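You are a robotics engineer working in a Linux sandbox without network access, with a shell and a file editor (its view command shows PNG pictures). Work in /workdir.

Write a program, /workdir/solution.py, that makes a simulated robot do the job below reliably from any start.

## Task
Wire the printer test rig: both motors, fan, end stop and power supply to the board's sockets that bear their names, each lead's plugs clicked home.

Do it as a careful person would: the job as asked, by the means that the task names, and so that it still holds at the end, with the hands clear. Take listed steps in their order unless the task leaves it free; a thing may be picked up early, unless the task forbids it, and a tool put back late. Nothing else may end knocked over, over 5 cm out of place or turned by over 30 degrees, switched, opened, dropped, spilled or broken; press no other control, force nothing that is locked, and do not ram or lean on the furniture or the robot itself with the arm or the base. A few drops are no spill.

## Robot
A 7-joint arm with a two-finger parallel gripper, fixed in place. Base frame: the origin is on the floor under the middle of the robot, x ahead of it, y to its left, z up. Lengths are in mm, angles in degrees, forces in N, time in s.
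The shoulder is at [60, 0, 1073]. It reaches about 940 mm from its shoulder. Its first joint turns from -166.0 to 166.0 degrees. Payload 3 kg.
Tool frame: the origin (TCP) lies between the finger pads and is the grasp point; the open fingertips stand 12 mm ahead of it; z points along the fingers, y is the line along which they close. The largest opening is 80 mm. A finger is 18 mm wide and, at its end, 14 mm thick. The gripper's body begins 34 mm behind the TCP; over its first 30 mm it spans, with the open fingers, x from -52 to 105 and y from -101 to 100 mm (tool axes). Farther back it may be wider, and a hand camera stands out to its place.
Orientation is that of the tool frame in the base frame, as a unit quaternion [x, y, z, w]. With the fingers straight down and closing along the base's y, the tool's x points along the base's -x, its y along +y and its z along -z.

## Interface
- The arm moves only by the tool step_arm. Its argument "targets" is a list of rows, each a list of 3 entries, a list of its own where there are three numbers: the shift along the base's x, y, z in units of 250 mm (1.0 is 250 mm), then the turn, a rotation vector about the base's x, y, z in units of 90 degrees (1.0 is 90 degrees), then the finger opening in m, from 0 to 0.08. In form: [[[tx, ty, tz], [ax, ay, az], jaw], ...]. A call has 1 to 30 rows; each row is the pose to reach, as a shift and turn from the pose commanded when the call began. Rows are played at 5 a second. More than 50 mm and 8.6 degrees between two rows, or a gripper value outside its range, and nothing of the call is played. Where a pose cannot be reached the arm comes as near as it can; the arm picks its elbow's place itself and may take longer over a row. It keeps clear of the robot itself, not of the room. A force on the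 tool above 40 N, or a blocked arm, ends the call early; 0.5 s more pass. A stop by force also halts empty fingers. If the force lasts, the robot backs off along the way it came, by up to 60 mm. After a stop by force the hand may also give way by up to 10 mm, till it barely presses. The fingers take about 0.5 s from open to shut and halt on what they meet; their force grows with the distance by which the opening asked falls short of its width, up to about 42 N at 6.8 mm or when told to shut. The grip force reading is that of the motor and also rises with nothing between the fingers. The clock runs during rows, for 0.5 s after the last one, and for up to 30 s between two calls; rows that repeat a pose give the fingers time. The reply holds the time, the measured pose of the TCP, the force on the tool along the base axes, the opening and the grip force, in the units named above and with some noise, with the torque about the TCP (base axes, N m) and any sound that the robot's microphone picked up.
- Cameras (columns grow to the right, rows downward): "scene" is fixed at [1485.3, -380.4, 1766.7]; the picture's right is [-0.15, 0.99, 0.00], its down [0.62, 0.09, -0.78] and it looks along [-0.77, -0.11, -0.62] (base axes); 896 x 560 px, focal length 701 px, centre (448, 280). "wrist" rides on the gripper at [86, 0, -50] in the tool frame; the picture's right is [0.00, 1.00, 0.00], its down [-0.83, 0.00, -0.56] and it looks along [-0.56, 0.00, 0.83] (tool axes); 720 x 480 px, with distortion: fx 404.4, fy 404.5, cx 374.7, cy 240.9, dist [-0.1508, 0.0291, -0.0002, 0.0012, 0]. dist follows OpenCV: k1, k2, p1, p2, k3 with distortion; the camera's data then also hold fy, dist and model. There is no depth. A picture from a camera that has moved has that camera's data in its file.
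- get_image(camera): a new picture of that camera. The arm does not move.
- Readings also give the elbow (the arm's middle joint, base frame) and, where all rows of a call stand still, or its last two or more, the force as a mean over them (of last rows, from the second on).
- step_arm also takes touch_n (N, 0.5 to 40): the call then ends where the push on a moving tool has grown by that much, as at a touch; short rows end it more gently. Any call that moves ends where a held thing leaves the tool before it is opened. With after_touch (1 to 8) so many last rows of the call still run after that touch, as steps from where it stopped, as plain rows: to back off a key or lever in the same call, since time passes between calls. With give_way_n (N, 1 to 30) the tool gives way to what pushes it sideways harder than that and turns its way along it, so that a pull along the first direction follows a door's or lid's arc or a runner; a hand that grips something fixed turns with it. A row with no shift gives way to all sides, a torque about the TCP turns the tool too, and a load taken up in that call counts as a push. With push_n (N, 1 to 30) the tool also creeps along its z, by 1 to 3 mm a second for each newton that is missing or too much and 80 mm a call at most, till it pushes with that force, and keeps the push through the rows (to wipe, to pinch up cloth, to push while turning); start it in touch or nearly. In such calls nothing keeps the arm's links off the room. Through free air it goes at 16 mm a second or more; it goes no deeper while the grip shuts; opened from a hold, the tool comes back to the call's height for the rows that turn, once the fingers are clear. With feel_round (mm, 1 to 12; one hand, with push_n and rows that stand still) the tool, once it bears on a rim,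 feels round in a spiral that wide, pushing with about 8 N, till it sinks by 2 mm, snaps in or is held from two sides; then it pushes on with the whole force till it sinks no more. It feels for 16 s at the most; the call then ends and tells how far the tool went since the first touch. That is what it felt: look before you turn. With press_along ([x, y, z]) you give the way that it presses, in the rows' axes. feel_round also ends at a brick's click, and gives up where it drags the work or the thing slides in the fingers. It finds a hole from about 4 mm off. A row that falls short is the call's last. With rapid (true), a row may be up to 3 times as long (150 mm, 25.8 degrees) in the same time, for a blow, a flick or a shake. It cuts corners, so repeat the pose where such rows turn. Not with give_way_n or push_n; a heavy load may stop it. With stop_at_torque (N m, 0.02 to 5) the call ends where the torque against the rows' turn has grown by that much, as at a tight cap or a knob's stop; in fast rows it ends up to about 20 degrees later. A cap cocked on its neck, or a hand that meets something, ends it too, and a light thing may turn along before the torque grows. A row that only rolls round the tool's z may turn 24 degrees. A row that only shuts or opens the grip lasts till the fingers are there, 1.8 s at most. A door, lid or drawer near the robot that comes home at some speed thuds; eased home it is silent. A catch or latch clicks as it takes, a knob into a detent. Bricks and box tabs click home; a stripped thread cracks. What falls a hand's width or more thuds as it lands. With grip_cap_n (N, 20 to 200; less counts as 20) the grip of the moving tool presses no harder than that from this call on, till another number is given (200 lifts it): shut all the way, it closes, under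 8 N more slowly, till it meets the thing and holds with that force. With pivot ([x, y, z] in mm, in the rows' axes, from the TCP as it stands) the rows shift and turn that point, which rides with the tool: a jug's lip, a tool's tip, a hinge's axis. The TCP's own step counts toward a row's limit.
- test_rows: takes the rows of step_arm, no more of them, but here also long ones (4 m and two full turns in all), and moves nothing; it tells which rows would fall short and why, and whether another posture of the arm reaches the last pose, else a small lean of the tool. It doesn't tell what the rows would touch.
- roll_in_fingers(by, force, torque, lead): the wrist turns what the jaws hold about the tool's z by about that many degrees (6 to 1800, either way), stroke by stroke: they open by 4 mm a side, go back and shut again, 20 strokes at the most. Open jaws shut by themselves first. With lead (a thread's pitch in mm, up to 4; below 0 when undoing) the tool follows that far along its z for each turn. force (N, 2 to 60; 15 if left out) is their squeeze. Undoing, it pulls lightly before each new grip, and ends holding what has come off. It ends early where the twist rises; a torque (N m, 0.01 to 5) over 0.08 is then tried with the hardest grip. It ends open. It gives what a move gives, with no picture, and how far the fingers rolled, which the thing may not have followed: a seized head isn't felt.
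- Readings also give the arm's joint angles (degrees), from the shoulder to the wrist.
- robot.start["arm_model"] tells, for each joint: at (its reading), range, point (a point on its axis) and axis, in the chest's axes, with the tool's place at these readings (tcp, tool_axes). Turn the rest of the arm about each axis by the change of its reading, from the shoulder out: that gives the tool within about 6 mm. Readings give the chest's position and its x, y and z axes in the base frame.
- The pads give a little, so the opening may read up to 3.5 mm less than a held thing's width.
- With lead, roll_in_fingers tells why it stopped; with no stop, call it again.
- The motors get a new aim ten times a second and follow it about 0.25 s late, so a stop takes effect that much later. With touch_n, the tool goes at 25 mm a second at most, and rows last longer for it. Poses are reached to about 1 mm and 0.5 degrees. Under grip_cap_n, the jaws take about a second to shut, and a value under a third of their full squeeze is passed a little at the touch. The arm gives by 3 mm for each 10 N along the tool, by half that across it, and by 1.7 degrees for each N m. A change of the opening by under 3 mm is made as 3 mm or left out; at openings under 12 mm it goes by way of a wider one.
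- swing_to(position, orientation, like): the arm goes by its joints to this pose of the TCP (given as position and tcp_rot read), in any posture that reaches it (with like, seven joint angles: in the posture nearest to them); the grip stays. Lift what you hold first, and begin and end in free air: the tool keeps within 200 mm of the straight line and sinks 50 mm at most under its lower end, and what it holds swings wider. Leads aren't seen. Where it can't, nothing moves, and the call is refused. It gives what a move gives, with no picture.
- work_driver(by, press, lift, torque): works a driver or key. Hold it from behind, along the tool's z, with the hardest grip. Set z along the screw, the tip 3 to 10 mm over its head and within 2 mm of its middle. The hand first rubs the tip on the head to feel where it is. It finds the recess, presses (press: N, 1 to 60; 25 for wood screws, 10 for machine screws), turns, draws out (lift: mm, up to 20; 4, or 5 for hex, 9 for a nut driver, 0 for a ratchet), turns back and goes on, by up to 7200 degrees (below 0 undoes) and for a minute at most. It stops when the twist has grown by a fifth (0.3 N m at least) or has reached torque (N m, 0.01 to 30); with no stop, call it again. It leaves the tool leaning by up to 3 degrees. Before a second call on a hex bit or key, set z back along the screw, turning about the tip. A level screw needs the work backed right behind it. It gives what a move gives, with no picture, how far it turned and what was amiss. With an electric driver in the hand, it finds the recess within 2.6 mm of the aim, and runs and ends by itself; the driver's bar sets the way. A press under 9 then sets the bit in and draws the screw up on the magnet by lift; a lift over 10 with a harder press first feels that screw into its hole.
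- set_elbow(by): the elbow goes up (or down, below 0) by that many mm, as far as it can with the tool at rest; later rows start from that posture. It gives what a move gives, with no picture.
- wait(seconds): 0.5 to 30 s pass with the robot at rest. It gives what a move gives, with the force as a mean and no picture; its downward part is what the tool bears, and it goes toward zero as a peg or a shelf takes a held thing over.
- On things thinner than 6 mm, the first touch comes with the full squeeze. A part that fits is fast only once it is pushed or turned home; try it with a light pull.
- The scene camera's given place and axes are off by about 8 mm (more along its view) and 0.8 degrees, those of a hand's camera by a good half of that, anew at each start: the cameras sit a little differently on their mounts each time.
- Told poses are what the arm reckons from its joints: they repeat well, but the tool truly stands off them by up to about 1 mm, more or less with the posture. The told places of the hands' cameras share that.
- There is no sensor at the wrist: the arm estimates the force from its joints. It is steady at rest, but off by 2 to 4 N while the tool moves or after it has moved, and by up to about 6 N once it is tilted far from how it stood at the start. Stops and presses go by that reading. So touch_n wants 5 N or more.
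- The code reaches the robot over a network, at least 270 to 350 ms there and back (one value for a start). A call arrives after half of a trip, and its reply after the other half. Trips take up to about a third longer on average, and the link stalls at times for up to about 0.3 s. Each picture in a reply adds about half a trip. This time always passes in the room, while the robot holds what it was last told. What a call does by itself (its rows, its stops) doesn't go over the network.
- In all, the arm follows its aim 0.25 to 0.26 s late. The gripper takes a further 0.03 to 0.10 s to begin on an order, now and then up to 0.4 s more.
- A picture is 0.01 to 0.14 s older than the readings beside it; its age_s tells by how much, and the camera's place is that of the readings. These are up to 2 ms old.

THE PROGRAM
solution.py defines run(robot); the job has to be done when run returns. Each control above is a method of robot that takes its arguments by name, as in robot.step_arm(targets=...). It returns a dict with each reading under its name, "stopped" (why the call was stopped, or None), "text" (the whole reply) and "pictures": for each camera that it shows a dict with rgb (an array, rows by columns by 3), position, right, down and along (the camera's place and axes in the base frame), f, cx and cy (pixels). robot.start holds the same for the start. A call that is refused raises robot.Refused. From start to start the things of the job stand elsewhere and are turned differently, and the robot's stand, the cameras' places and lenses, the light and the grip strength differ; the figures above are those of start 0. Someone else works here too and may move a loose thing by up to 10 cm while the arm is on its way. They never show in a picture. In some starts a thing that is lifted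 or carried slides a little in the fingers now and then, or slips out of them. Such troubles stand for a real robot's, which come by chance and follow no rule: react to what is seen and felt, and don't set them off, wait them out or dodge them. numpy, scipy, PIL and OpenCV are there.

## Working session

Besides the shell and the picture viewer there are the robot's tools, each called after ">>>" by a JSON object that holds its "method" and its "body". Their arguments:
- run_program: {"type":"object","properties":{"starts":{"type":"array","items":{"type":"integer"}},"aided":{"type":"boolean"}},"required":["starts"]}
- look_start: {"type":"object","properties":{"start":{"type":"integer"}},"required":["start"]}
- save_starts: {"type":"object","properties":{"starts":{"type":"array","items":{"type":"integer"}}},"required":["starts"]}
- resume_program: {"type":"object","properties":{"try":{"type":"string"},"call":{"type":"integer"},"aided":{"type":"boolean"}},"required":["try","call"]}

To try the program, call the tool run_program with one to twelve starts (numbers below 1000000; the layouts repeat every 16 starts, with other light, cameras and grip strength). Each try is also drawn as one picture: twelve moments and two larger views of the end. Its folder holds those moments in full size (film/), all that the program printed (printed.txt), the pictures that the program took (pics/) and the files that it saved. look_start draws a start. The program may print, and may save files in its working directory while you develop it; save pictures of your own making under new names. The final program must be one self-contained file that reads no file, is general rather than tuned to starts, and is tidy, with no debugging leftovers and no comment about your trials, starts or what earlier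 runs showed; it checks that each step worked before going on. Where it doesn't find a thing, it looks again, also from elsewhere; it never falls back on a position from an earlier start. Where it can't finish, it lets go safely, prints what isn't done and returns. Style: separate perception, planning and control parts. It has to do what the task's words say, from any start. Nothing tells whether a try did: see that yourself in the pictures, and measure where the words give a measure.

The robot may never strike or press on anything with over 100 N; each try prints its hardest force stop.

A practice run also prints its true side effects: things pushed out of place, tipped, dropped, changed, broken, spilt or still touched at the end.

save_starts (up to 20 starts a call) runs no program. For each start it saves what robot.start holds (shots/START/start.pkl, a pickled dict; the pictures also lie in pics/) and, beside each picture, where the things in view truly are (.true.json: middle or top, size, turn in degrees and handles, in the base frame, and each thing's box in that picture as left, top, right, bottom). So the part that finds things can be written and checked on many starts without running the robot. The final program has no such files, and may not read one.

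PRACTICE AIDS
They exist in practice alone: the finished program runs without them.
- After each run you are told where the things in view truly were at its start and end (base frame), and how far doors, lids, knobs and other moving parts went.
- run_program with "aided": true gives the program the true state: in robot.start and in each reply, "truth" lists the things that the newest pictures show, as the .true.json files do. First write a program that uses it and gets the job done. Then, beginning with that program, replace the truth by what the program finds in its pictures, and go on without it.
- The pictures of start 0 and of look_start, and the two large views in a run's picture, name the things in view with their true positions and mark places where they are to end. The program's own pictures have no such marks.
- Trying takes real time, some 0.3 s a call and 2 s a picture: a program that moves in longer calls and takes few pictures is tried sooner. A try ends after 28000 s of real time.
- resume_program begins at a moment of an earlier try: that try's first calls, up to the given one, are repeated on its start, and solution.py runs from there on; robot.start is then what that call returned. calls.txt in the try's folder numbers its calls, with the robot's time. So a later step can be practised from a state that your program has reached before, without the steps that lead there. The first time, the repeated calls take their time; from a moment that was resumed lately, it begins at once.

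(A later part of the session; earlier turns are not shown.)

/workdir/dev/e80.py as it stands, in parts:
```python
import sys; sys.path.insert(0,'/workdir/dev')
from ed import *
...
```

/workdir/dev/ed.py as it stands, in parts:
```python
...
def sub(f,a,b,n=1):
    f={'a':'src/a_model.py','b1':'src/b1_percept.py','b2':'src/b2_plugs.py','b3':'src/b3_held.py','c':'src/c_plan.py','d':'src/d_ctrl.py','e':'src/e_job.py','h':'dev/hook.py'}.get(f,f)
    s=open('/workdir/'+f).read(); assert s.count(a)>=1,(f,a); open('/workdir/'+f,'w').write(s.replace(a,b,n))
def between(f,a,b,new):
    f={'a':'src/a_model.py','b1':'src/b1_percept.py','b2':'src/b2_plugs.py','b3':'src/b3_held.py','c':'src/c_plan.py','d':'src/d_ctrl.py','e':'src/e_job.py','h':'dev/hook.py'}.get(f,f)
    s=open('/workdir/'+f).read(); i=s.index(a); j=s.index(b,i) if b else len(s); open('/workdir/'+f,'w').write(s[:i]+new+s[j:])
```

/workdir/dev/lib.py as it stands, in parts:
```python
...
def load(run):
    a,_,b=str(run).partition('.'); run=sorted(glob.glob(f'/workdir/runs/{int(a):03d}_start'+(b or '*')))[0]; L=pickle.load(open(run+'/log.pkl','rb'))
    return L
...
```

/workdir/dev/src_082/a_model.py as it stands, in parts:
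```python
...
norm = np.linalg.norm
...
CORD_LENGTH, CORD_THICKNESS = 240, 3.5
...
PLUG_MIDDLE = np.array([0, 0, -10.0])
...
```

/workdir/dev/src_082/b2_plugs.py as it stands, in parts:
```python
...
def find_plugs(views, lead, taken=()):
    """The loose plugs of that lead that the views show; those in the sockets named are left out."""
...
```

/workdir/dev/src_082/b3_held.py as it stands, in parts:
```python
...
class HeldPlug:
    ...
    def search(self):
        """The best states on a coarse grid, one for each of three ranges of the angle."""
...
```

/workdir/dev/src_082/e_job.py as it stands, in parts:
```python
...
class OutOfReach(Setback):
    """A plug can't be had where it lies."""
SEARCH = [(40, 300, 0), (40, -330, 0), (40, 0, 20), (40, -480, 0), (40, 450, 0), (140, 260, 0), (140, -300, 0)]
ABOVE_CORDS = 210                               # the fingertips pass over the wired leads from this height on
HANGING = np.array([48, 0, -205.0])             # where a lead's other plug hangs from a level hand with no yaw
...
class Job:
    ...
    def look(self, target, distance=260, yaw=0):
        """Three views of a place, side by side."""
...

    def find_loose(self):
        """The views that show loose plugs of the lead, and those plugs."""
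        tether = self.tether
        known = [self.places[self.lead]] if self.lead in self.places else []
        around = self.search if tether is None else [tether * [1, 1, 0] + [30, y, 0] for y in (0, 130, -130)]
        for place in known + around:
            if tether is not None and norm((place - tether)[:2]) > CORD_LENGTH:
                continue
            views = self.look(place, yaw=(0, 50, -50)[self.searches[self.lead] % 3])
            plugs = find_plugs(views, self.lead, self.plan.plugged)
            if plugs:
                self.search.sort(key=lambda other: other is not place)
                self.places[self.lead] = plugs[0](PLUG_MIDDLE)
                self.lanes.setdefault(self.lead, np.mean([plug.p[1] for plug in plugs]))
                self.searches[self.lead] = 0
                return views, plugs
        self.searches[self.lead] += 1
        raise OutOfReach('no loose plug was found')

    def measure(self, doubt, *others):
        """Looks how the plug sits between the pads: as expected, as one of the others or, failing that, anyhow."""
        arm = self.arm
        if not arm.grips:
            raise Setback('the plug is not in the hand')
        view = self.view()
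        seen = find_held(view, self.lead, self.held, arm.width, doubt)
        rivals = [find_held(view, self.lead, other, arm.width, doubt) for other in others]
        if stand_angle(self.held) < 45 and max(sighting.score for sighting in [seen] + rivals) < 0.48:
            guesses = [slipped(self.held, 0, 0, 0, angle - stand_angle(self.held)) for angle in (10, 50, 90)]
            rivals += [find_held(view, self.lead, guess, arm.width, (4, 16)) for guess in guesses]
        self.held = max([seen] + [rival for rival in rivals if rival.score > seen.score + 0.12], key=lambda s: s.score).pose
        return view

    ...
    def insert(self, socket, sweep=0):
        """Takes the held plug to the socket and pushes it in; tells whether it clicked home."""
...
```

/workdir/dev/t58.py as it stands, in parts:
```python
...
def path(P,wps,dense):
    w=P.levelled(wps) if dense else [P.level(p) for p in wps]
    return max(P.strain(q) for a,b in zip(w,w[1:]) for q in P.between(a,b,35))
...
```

```bash
cd /workdir; sed -n 268,392p src/e_job.py; cat dev/hook.py | head -150
```

```text
        """Draws a plug of the loose lead into the open, pressed under the fingertips; tells whether there was a way."""
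        arm, plan = self.arm, self.plan
        views = self.look(self.places.get(self.lead, self.search[0]))
        drags = [drag for plug in find_plugs(views, self.lead, plan.plugged)
                 for drag in plan.drags(plug, leads_near(views, plug), self.missed)]
        if not drags:
            return False
        _, start, end = min(drags, key=lambda drag: drag[0])
        self.missed.append(start)
        self.travel(start + Z * 15, ABOVE_CORDS, jaw=0)
        self.go(start + Z * -7, mm=3, touch_n=8)
        self.go(*(Pose(pose.R, [*pose.p[:2], arm.pose.p[2] - 2.5]) for pose in (start, end)), mm=4, touch_n=25)
        self.rise(85)
        return True

    def pinch_cord(self):
        """Takes a loose lead by its cord, where neither plug can be gripped; gives the length that will hang down."""
        arm, lead = self.arm, self.lead
        place = self.places.get(lead, self.search[0])
        views = self.look(place) + self.look(place, yaw=65)
        block = box(-130, 130, -130, 130, 1.5, 160) + np.multiply(place, [1, 1, 0])
        points = {other: lead_points(views, other, block) for other in LEADS}
        ends = [plug(PLUG_RELIEF.mean(0)) for plug in find_plugs(views[:3], lead, self.plan.plugged)]
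        pose = self.plan.pinch(cord_stretches(points[lead]), np.concatenate(list(points.values())), ends, self.missed)
        if not pose:
            raise Setback('the cord can not be pinched where it lies')
        self.travel(pose + pose.R[:, 2] * -40, ABOVE_CORDS, jaw=PINCH_OPENING)
        self.missed.append(pose)
        self.reach(pose)
        self.shut()
        if not arm.pinches:
            raise Setback('the fingers missed the cord')
        return -HANGING[2] - min([norm(pose.p - end) for end in ends] + [100])

    def lay_out(self, length):
        """Lifts a lead by its pinched cord, of which that length hangs down, and lays it along the free bench."""
        plan, start = self.plan, self.arm.aim
        spot = np.array([0, self.free_lane(), 0])
        up, over = (plan.level(Pose(R, [*p[:2], ABOVE_CORDS + length])) for R, p in ((start.R, start.p), (DOWN, spot)))
        self.move(plan.eased(start + Z * 60), mm=5, touch_n=14)
        self.move(up, over, mm=30, rest=5)
        inward = -15 * np.sign(spot[1])
        arc = [spot + [0.6 * length * np.sin(a), a * inward, 20 + length * np.cos(a)] for a in np.linspace(0, np.pi / 2, 14)]
        self.move(*(plan.level(Pose(DOWN, p)) for p in arc), mm=20)
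        self.places[self.lead] = spot + X * 40
        self.release(80, rise=25)
        self.shake_off()

    def free_lane(self):
        """How far to the left the lead can be put down: in its own place, but well clear of the rig."""
        lane = self.lanes.get(self.lead, LANE)
        return np.clip(np.copysign(max(abs(lane), LANE), lane), *SAFE_BENCH)

    def reach(self, pose):
        """Feels its way to the pose; tells whether it got there, or nearly."""
        near = pose + pose.R[:, 2] * -3
        poses = self.plan.between(self.arm.aim, near, 5) + self.plan.between(near, pose, 1.1)
        return self.arm.follow(poses, touch_n=8) or norm(self.arm.pose.p - pose.p) < 4.5

    def shut(self):
        """Shuts the fingers; if they run up on something, a little higher."""
        if not self.arm.follow([], jaw=0, rest=1, grip_cap_n=GRIP):
            self.arm.follow([self.arm.aim + Z], rest=2)

    def take(self, pose, width, held):
        """Shuts the fingers on a plug of that width, which is to be so held with the hand at that pose."""
        arm = self.arm
        if not self.reach(pose):
            raise Setback('something is in the way of the fingers')
        self.shut()
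        if not arm.grips or abs(arm.width - width + 0.5) > 1.5:
            raise Setback('the fingers did not close squarely on the plug')
        self.held = arm.pose.inv @ pose @ held

    def release(self, spare=4.5, then=None, rise=90):
        """Lets go and draws the hand out along its fingers; then it rises, with that opening."""
        arm = self.arm
        arm.follow([Pose(arm.aim.R, arm.pose.p)])
        arm.follow([], jaw=max(arm.width, 11) + spare, rest=1)
        self.held = None
        if arm.aim.p[2] < ABOVE_CORDS:
            self.go(arm.aim + arm.aim.R[:, 2] * -25, mm=12)
            self.go(self.plan.eased(arm.aim + Z * rise), mm=30, jaw=then)

    def grip_seated(self, socket, *angles):
        """Takes hold of the plug in that socket, at one of those stand angles if there is room for it."""
        plan = self.plan
        plan.plugged.discard(socket)
        holds = [(home, upright(angle)) for angle in (*angles, plan.plug_angle(socket))
                 for home in plan.insertions(upright(angle), socket)]
        openings = [opening for opening in (32, 26) if holds and plan.clearance(holds[0][0](hand_points(opening))) > 0]
        plan.plugged.add(socket)
        if not holds:
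            raise Setback('the plug can not be reached in its socket')
        home, held = holds[0]
        self.travel(home + home.R[:, 2] * -35, ABOVE_CORDS, jaw=max(openings, default=20))
        for aside in (1.2, -1.2, 3, -3, None):
            if self.reach(home) or aside is None:
                break
            home = holds[0][0] + Y * aside
            self.move(home + home.R[:, 2] * -30, mm=10)
        self.take(home, 16, held)

    def vacate(self, socket):
        self.plan.plugged.discard(socket)
        self.loosened.discard(socket)

    def unplug(self, socket, angle):
        self.grip_seated(socket, angle)
        pops = self.arm.sounds['pop']
        self.vacate(socket)
        self.move(self.arm.aim + Z * 25, mm=5)
        self.pops += min(1, self.arm.sounds['pop'] - pops)
        self.measure((1.5, 6))

    def put_down(self):
        """Lays the held plug down on a free, level place."""
        arm, plan, lead, cord = self.arm, self.plan, self.lead, self.tether
        if cord is None:
            spot = np.array([-15, self.free_lane(), 0])
            beside = np.clip(spot[1] + 40 * np.sign(spot[1]), *SAFE_BENCH)
            cord = min((np.array([x, beside, 0]) for x in (140, 110, 80)),
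                       key=lambda place: max(0.0, plan.strain(plan.level(Pose(DOWN, place - HANGING + Z * 100)))))
        else:
            spot = np.array(PARKING[lead.board if lead.board in plan.plugged else lead.device][0], float)


# ---------------- development hook
import pickle,time,traceback
np.set_printoptions(precision=1,suppress=True,linewidth=220)
DBG={}; LOG=[]; G={}; CL=None
def _truth(col=''):
    out=[]; F=G['job'].arm.frame
    for t in G.get('truth') or []:
        if t['name'].endswith('plug') and t['name'].startswith(col):
            y=np.radians(t['yaw']); ti=np.radians(t['tilt']); a=np.array([np.sin(y)*np.sin(ti),-np.cos(y)*np.sin(ti),-np.cos(ti)])
            out.append((F.inv(np.array(t['centre'])+[0,0,.3])-F.R.T@a*.5,F.R.T@a,t))
    return out
def _now(): return f"[{G['n']}|{G['job'].arm.reply['time_s']:.0f}]"
class _R:
    def __init__(s,r): s.r=r; s.start=r.start
    def __getattr__(s,k):
        f=getattr(s.r,k)
        if k=='Refused': return f
        def g(**kw):
            try: r=f(**kw)
            except s.r.Refused as e: print('   REFUSED',k,str(e)[:200]); raise
            G['n']+=1
            if k=='get_image':
                G['truth']=r.get('truth'); j=G.get('job'); p=dict(r['pictures'][kw['camera']])
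                p['rgb']=cv2.imencode('.png',p['rgb'])[1]
                LOG.append(dict(pic=p,cam=kw['camera'],n=G['n'],step=G.get('step'),truth=G['truth'],tool=(j.arm.pose.R,j.arm.pose.p),width=j.arm.width,frame=(j.arm.frame.R,j.arm.frame.p),mount=(j.mount.R,j.mount.p),gains=j.gains,plugged=set(j.plan.plugged)))
            elif k in('step_arm','swing_to','set_elbow'):
                a=G['job'].arm; P=a.frame.inv(r['position']); st=r['stopped'] or ('SHORT' if 'out of reach' in r['text'] else None); h=r.get('heard')
                print(G['n'],G.get('step'),round(r['time_s'],1),len(kw['targets']) if k=='step_arm' else (k,np.round(kw.get('like',0))),kw.get('touch_n',''),P,hand_angles(a.frame.R.T@Rotation.from_quat(r['tcp_rot']).as_matrix()),'F',a.frame.R.T@np.array(r.get('mean force',r['ft_force'])),r['width'],r['grip_force'],np.round(r['joint angles']),'|',re.sub(r'(?m)^(time_s|position|tcp_rot|ft_force|moment|width|grip_force|joint angles|elbow|chest \w+|mean force|joints allow[^:]*):.*$','',r['text']).replace('\n',' ').strip()[:300],file=CL,flush=True)
                if st or (h and 'snap' not in str(h)) or G.get('push') and 'mean force' in r:
                    print(f"     [{G['n']}]",P,'F',a.frame.R.T@np.array(r.get('mean force',r['ft_force'])),'w',r['width'],r['grip_force'],(st or '')[:70],h or '')
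            return r
        return g
def _wrap(cls,name,after=None):
    f=getattr(cls,name) if cls else globals()[name]
    def g(*a,**k):
        old=G.get('step')
        if cls is Job and name!='measure':
            G['step']=name+' '+a[0].lead.colour+' '+' '.join(x for x in a[1:] if isinstance(x,str)); print(_now(),G['step'])
        try: r=f(*a,**k)
        finally: G['step']=old
        if after: after(r,*a,**k)
        return r
    if cls: setattr(cls,name,g)
    else: globals()[name]=g
def _P(p): return (p.R,p.p)
def _plugs(r,views,lead,*a):
    r=[Sighting(p,G['sc'].get(id(p),0)) for p in r]
    LOG[-1].setdefault('plugs',[]).extend((lead.colour,_P(s.pose),s.score) for s in r)
    for s in r:
        m=s.pose(PLUG_MIDDLE); t=min(_truth(lead.colour),key=lambda t:norm(t[0]-m),default=None)
        print(f"   #{len(LOG)-1} plug",m,'dir',round(heading(s.pose.R[:,2])),'dip',round(-np.degrees(np.arcsin(s.pose.R[2,2]))),'roll',round(np.degrees(np.arctan2(abs(s.pose.R[2,0]),abs(s.pose.R[2,1])))),f'sc {s.score:.2f}',*(('err',m-t[0],round(np.degrees(np.arccos(min(1,t[1]@s.pose.R[:,2]))))) if t else ()))
    if not r: print(f"   #{len(LOG)-1} none; truth",[t[0] for t in _truth(lead.colour)])
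def _beta(tool,t,held):
    out=[]
    for a in (t[1],t[1]*[-1,-1,1]):
        a=tool.R.T@a; a=a*np.sign(a@[.7,0,.7]); out.append(round(np.degrees(np.arctan2(a[0],a[2]))))
    return out
def _held(r,view,lead,exp,width,doubt): G['fits'].append((exp,r))
def _grasp(g,pl,plug,mates,others,*a):
    print('   grasp',*((hand_angles(g.pose.R),g.pose.p,'open',round(g.opening),'w',g.width,'cost',round(g.cost,1),'others',len(others)) if g else (None,)))
def _walls(r,*a):
    if (G.get('step') or '').startswith('stand'): print('   wall',r and (r.wall.point.round().tolist(),round(hand_angles(r.turns[0])[1]),float(round(r.depth,1)),r.last)); G['sw']=[]
_sa=Swing.step_at
def _sa2(s,p):
    k=_sa(s,p); a=G['job'].arm; G.setdefault('sw',[]).append(f"{k}/{p.p[1]-a.aim.p[1]:.0f}/{a.force[1]:.0f}/{a.reply['grip_force']:.0f}"); return k
Swing.step_at=_sa2
_me=Job.measure
def _me2(j,*a):
    if G.get('sw'): print('   swing',*G.pop('sw'))
    G['fits']=[]; v=_me(j,*a); m=j.held(PLUG_MIDDLE); LOG[-1]['tool']=_P(v.tool); ex,sc,d=G['fits'][0][0],[f[1].score for f in G['fits'] if f[1].pose is j.held][0],a[0]
    LOG[-1]['held']=(j.lead.colour,_P(ex),_P(j.held),d,sc); t=min(_truth(j.lead.colour),key=lambda t:norm(t[0]-v.tool.p),default=None)
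    print(f"   #{len(LOG)-1} held",m[::2],round(stand_angle(j.held)),'sc',*[f'{f[1].score:.2f}'+(f'@{stand_angle(f[1].pose):.0f}' if len(G['fits'])>1 else '') for f in G['fits']],f'w {j.arm.width:.0f} exp',ex(PLUG_MIDDLE)[::2],round(stand_angle(ex)),*(('true',v.tool.inv(t[0])[::2],_beta(v.tool,t,j.held)) if t else ()))
    return v
Job.measure=_me2
_tr=Job.travel
def _tr2(j,*a,**k):
    _tr(j,*a,**k)
    if k.get('rest')==5 and HANG:
        v=j.view(); print(f"   #{len(LOG)-1} hanging",[t[0]-j.arm.pose.p for t in _truth(j.lead.colour) if norm(t[0]-j.arm.pose.p)>30],hand_angles(j.arm.pose.R))
_wrap(None,'free_strand',lambda r,*a: r[1] is None or print('   crossing',round(r[0]),r[1])); _wrap(Planner,'pinch',lambda r,p,s,l,e,m: print('   pinch',len(s),len(l),r and (r.p,hand_angles(r.R))))
G['sc']={}; _wrap(None,'fit_plug',lambda r,*a:G['sc'].__setitem__(id(r.pose),r.score))
_wrap(None,'rides',lambda r,v,l: r and print(f'   #{len(LOG)-1} rides',[t[0] for t in _truth(l.colour)]))
_wrap(None,'find_hanging',lambda r,v,l,e: print(f'   #{len(LOG)-1} hanging',r if r is None else r-e))
_cp=Arm.change_posture
def _cp2(a,j): o=np.round(a.reply['joint angles']); _cp(a,j); print('   posture',o,'->',np.round(a.reply['joint angles']))
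Arm.change_posture=_cp2
_init=Job.__init__
def _i(s,r): G['job']=s; _init(s,r)
Job.__init__=_i
for _n in ('pick','stand_up','insert','put_down','unplug','check','shed','pinch_cord','lay_out','draw_clear'):
    if hasattr(Job,_n): _wrap(Job,_n)
_wrap(Job,'find_rig',lambda r,j:print('   rig',j.arm.frame.p,round(heading(j.arm.frame.R[:,0]),2),'mount',j.mount.p,np.round(turn_vector(j.mount.R),2).tolist(),np.round(j.gains,2).tolist()))
_wrap(None,'socket_state',lambda r,v,l,s: r=='filled' or print('   state',s,r)); _wrap(None,'find_plugs',_plugs); _wrap(None,'find_held',_held); _wrap(Planner,'grasp',_grasp); _wrap(Planner,'swing',_walls)
def _take(r,j,*a): print('   took w',j.arm.width,'f',j.arm.reply['grip_force'],'off',j.arm.pose.p-a[0].p)
_wrap(None,'find_mouth',lambda r,v,n,*a: print('   mouth',None if r is None else r-SOCKETS[n].top) if (G.get('step') or '').startswith('insert') else None)
_fm=Job.feel_mouth; _sd=Job.set_down; _pu=Job.push
def _sd2(j,h): _sd(j,h); G.setdefault('zs',[]).append(round(float(j.arm.pose.p[2]-h.p[2]),1))
def _fm2(j,h,n=4):
    G['zs']=G['zs'] if n==0 else []; r=_fm(j,h,n); print('   probes',G['zs'],'->',None if r is None else r.p[:2]-h.p[:2],'hand',hand_angles(h.R)); return r
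def _pu2(j,h):
    G['push']=0; G['zs']=[]; out=[]; n=j.arm.note
    def n2(r): x=n(r); out.append(f"{(j.arm.pose@j.held)(Z*7)[2]-(h@j.held)(Z*7)[2]:.1f}/{j.arm.force[2]:.0f}"); return x
    j.arm.note=n2
    try: r=_pu(j,h)
    finally: del j.arm.note
    print('   push',*out,r,'grip',j.arm.reply['grip_force']); return r
Job.feel_mouth=_fm2; Job.set_down=_sd2; Job.push=_pu2
_t=Job.take
def _t2(j,*a):
    try: _t(j,*a)
    finally: _take(0,j,*a)
Job.take=_t2
_lg=Job.let_go
class Enough(Exception): pass
def _lg2(j):
    G['setbacks']=G.get('setbacks',0)+1
    if G['setbacks']>MAXSET: raise Enough()
    _lg(j)
Job.let_go=_lg2; MAXSET=25
_run=run
def run(robot):
    global CL
    G['n']=0; t=time.process_time(); CL=open('calls.log','w')
    try: _run(_R(robot))
    except Exception: traceback.print_exc(limit=-2)
    finally:
        _R(robot).get_image(camera='scene')
        pickle.dump(LOG,open('log.pkl','wb')); print('cpu',round(time.process_time()-t),'\n'+' '*DOTS+'.')
DOTS=4000
def resumed(robot,run,idx,colour):
    robot.start.setdefault('pictures',{})['wrist']=robot.r.get_image(camera='wrist')['pictures']['wrist']
    if 'arm_model' not in robot.start: robot.start['arm_model']=pickle.load(open('/workdir/shots/1/start.pkl','rb'))['arm_model']
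    job=Job(robot); e=pickle.load(open(f'/workdir/runs/{run}/log.pkl','rb'))[idx]
    job.work_in(Pose(*e['frame'])); job.mount=Pose(*e['mount']); job.gains=e['gains']; job.plan.plugged=set(e['plugged'])
    job.lead=next(l for l in LEADS if l.colour==colour)
    if 'held' in e: job.held=Pose(*e['held'][2]); job.arm.jaw=0
    return job
```

```bash
cd /workdir; cat > /tmp/e1.py <<'EOF'
import sys; sys.path.insert(0,'/workdir/dev')
from ed import *
between('e','    def find_loose(self):','    def measure(self','''    def look_for_plugs(self, place):
        views = self.look(place, yaw=(0, 50, -50)[self.searches[self.lead] % 3])
        return views, find_plugs(views, self.lead, self.plan.plugged)

    def find_loose(self):
        """The views that show loose plugs of the lead, and those plugs."""
        tether, glimpse = self.tether, None
        known = [self.places[self.lead]] if self.lead in self.places else []
        around = self.search if tether is None else [tether * [1, 1, 0] + [30, y, 0] for y in (0, 130, -130)]
        for place in known + around:
            if tether is not None and norm((place - tether)[:2]) > CORD_LENGTH:
                continue
            views, plugs = self.look_for_plugs(place)
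            if plugs and norm((plugs[0].p - place)[:2]) > OFF_CENTRE:
                # Half hidden at the edge of the pictures, other things can pass for a plug.
                glimpse = views, plugs
                views, plugs = self.look_for_plugs(plugs[0].p)
            if plugs:
                self.search.sort(key=lambda other: other is not place)
                break
        else:
            if not glimpse:
                self.searches[self.lead] += 1
                raise OutOfReach('no loose plug was found')
            views, plugs = glimpse
        self.places[self.lead] = plugs[0](PLUG_MIDDLE)
        self.lanes.setdefault(self.lead, np.mean([plug.p[1] for plug in plugs]))
        self.searches[self.lead] = 0
        return views, plugs

''')
sub('e',"ABOVE_CORDS = 210  ","OFF_CENTRE = 165                                # a plug seen so far from the middle of a look gets a look of its own\nABOVE_CORDS = 210  ")
EOF
cat dev/ed.py; python3 /tmp/e1.py; sed -n 10,20p src/e_job.py; grep -n "def look_for_plugs" -A36 src/e_job.py
cat > /tmp/d.py <<'EOF'
import pickle,glob,sys,numpy as np
# distance between the middle of a look and the plugs that it found
import re
ds=[]
for d in sorted(glob.glob('/workdir/runs/082_*')+glob.glob('/workdir/runs/078_*')):
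    L=pickle.load(open(d+'/log.pkl','rb'))
    for i,e in enumerate(L):
        if e.get('plugs') and (e['step'] or '').startswith('pick'):
            m=L[i-1]; R,p=m['frame']; pic=m['pic']
            o=R.T@(np.array(pic['position'])-p); a=R.T@np.array(pic['along'])
            t=o+a*260
            q=e['plugs'][0][1][1]
            ds.append((np.linalg.norm((q-t)[:2]),d[-12:],i,e['plugs'][0][0],round(e['plugs'][0][2],2),q.round().tolist()))
ds.sort(reverse=True)
print(len(ds),np.percentile([d[0] for d in ds],[50,75,90,95]).round())
for d in ds[:45:1]:
    if '477' not in d[1] or d[3]!='red': print(round(d[0]),*d[1:])
print([round(d[0]) for d in ds if '477' in d[1] and d[3]=='red'])
EOF
python3 /tmp/d.py
```

```text
import re
def sub(f,a,b,n=1):
    f={'a':'src/a_model.py','b1':'src/b1_percept.py','b2':'src/b2_plugs.py','b3':'src/b3_held.py','c':'src/c_plan.py','d':'src/d_ctrl.py','e':'src/e_job.py','h':'dev/hook.py'}.get(f,f)
    s=open('/workdir/'+f).read(); assert s.count(a)>=1,(f,a); open('/workdir/'+f,'w').write(s.replace(a,b,n))
def between(f,a,b,new):
    f={'a':'src/a_model.py','b1':'src/b1_percept.py','b2':'src/b2_plugs.py','b3':'src/b3_held.py','c':'src/c_plan.py','d':'src/d_ctrl.py','e':'src/e_job.py','h':'dev/hook.py'}.get(f,f)
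    s=open('/workdir/'+f).read(); i=s.index(a); j=s.index(b,i) if b else len(s); open('/workdir/'+f,'w').write(s[:i]+new+s[j:])

class OutOfReach(Setback):
    """A plug can't be had where it lies."""


SEARCH = [(40, 300, 0), (40, -330, 0), (40, 0, 20), (40, -480, 0), (40, 450, 0), (140, 260, 0), (140, -300, 0)]
OFF_CENTRE = 165                                # a plug seen so far from the middle of a look gets a look of its own
ABOVE_CORDS = 210                               # the fingertips pass over the wired leads from this height on
HANGING = np.array([48, 0, -205.0])             # where a lead's other plug hangs from a level hand with no yaw
# From where that plug would be level with the ground: the hand's way that tips it over on to its broad side.
TOPPLE = np.array([(0, 0, 50), (0, 0, 22), (-10, 0, 10), (-22, 0, -2), (-36, 0, -20), (-48, 0, -45)], float)
192:    def look_for_plugs(self, place):
193-        views = self.look(place, yaw=(0, 50, -50)[self.searches[self.lead] % 3])
194-        return views, find_plugs(views, self.lead, self.plan.plugged)
195-
196-    def find_loose(self):
197-        """The views that show loose plugs of the lead, and those plugs."""
198-        tether, glimpse = self.tether, None
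199-        known = [self.places[self.lead]] if self.lead in self.places else []
200-        around = self.search if tether is None else [tether * [1, 1, 0] + [30, y, 0] for y in (0, 130, -130)]
201-        for place in known + around:
202-            if tether is not None and norm((place - tether)[:2]) > CORD_LENGTH:
203-                continue
204-            views, plugs = self.look_for_plugs(place)
205-            if plugs and norm((plugs[0].p - place)[:2]) > OFF_CENTRE:
206-                # Half hidden at the edge of the pictures, other things can pass for a plug.
207-                glimpse = views, plugs
208-                views, plugs = self.look_for_plugs(plugs[0].p)
209-            if plugs:
210-                self.search.sort(key=lambda other: other is not place)
211-                break
212-        else:
213-            if not glimpse:
214-                self.searches[self.lead] += 1
215-                raise OutOfReach('no loose plug was found')
216-            views, plugs = glimpse
217-        self.places[self.lead] = plugs[0](PLUG_MIDDLE)
218-        self.lanes.setdefault(self.lead, np.mean([plug.p[1] for plug in plugs]))
219-        self.searches[self.lead] = 0
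220-        return views, plugs
221-
222-    def measure(self, doubt, *others):
223-        """Looks how the plug sits between the pads: as expected, as one of the others or, failing that, anyhow."""
224-        arm = self.arm
225-        if not arm.grips:
226-            raise Setback('the plug is not in the hand')
227-        view = self.view()
228-        seen = find_held(view, self.lead, self.held, arm.width, doubt)
314 [ 34.  90. 125. 183.]
231 082_start477 214 blue 0.92 [62.0, -186.0, 11.0]
190 082_start480 40 blue 0.8 [55.0, -70.0, 19.0]
185 078_start471 41 blue 0.8 [57.0, -63.0, 19.0]
169 078_start471 26 blue 0.91 [-3.0, -494.0, 6.0]
162 078_start464 313 yellow 0.87 [146.0, 280.0, 6.0]
162 082_start478 88 yellow 0.87 [146.0, 273.0, 6.0]
152 082_start478 26 blue 0.94 [4.0, -478.0, 6.0]
152 078_start469 26 blue 0.9 [122.0, -459.0, 5.0]
150 082_start474 27 blue 0.91 [72.0, -474.0, 5.0]
148 082_start476 67 yellow 0.91 [-32.0, -200.0, 6.0]
147 078_start444 65 yellow 0.92 [-31.0, -199.0, 5.0]
139 078_start467 27 blue 0.91 [-56.0, -428.0, 5.0]
137 082_start483 28 blue 0.92 [-56.0, -428.0, 6.0]
136 082_start477 244 yellow 0.9 [-59.0, -236.0, 5.0]
132 078_start470 68 yellow 0.91 [111.0, -217.0, 5.0]
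128 078_start472 68 yellow 0.9 [-10.0, -213.0, 5.0]
125 078_start467 99 yellow 0.92 [4.0, -212.0, 5.0]
124 082_start481 26 blue 0.93 [-52.0, -414.0, 5.0]
123 078_start463 27 blue 0.9 [5.0, -447.0, 5.0]
123 078_start465 26 blue 0.93 [-52.0, -414.0, 6.0]
122 082_start479 26 blue 0.9 [5.0, -447.0, 5.0]
121 082_start475 26 blue 0.9 [61.0, -449.0, 6.0]
121 078_start470 7 green 0.94 [-53.0, 377.0, 5.0]
120 082_start476 7 green 0.94 [-55.0, 373.0, 5.0]
120 078_start444 7 green 0.94 [-55.0, 373.0, 5.0]
117 082_start496 26 blue 0.91 [-9.0, -435.0, 5.0]
116 078_start464 26 blue 0.9 [-7.0, -434.0, 6.0]
116 078_start448 26 blue 0.87 [-8.0, -435.0, 6.0]
116 082_start464 26 blue 0.9 [-8.0, -434.0, 5.0]
115 082_start478 64 yellow 0.92 [-42.0, -247.0, 5.0]
[192, 191, 191, 190, 187, 186, 186, 186, 186, 186, 184, 184, 183, 183, 182, 67, 21]
```

```bash
cd /workdir; cat dev/mk.sh; dev/mk.sh final; python3 -m py_compile solution.py && echo ok; awk 'length>128' solution.py | wc -l; grep -n -i -E "hook|debug|truth|pickle|open\(|start [0-9]|earlier run|trial" solution.py; python3 -m pyflakes solution.py 2>&1 | head; wc -l solution.py; cp solution.py dev/final_083.py; rm -rf dev/src_083; cp -r src dev/src_083; sed -n 1,40p solution.py
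```

```text
#!/bin/bash
cd /workdir; if [ "$1" = final ]; then cat src/*.py > solution.py; else cat src/*.py dev/hook.py $1 > solution.py; fi; python3 -c "exec(open('solution.py').read())" && wc -l solution.py
2083 solution.py
ok
0
582:        trial = moved(six)
583:        sunk = min(0.0, trial(corners(PLUG_BODY))[:, 2].min() + 0.5)
584:        return np.concatenate([patch.misses(trial) for patch in patches] + [[sunk], six * 0.03])
870:LEAST_HOOK = 3.2                                # how far at least its nose has to reach down behind the wall
930:    """How the hand turns a held plug about its nose, which is hooked behind a wall that looks along y."""
946:        self.depth = max(self.depth, LEAST_HOOK)
1094:        """Whether the cord of a wired lead may run over that place, where a finger would hook it."""
python3.13: No module named pyflakes
2083 solution.py
"""Wire the printer test rig: five leads, each from a socket of the board to the part of that name.

The plugs lie flat and the sockets face up.  So each plug is picked from above, stood up between the
finger pads by drawing its nose along an upright face of the rig, measured in the hand and pushed home
till it is heard to click.  At the end the hand camera checks that all the sockets are still filled.

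Lengths are in mm and angles in degrees.  Once the rig is found, everything is in the rig's frame: the
origin on the bench under the board's middle socket, x towards the motors, y along the row, z up.
"""
import itertools
import re
from collections import Counter, namedtuple

import cv2
import numpy as np
from scipy.optimize import least_squares
from scipy.spatial.transform import Rotation

# ======================================================================================================
# Geometry
# ======================================================================================================

X, Y, Z = np.eye(3)
norm = np.linalg.norm


def turn(axis, degrees):
    return Rotation.from_rotvec(np.asarray(axis, float) * degrees, degrees=True).as_matrix()


def turn_vector(matrix):
    return Rotation.from_matrix(matrix).as_rotvec(degrees=True)


def heading(v):
    return np.degrees(np.arctan2(v[1], v[0]))


def wrap(angle, middle=0.0):
    return (angle - middle + 180) % 360 - 180 + middle
```

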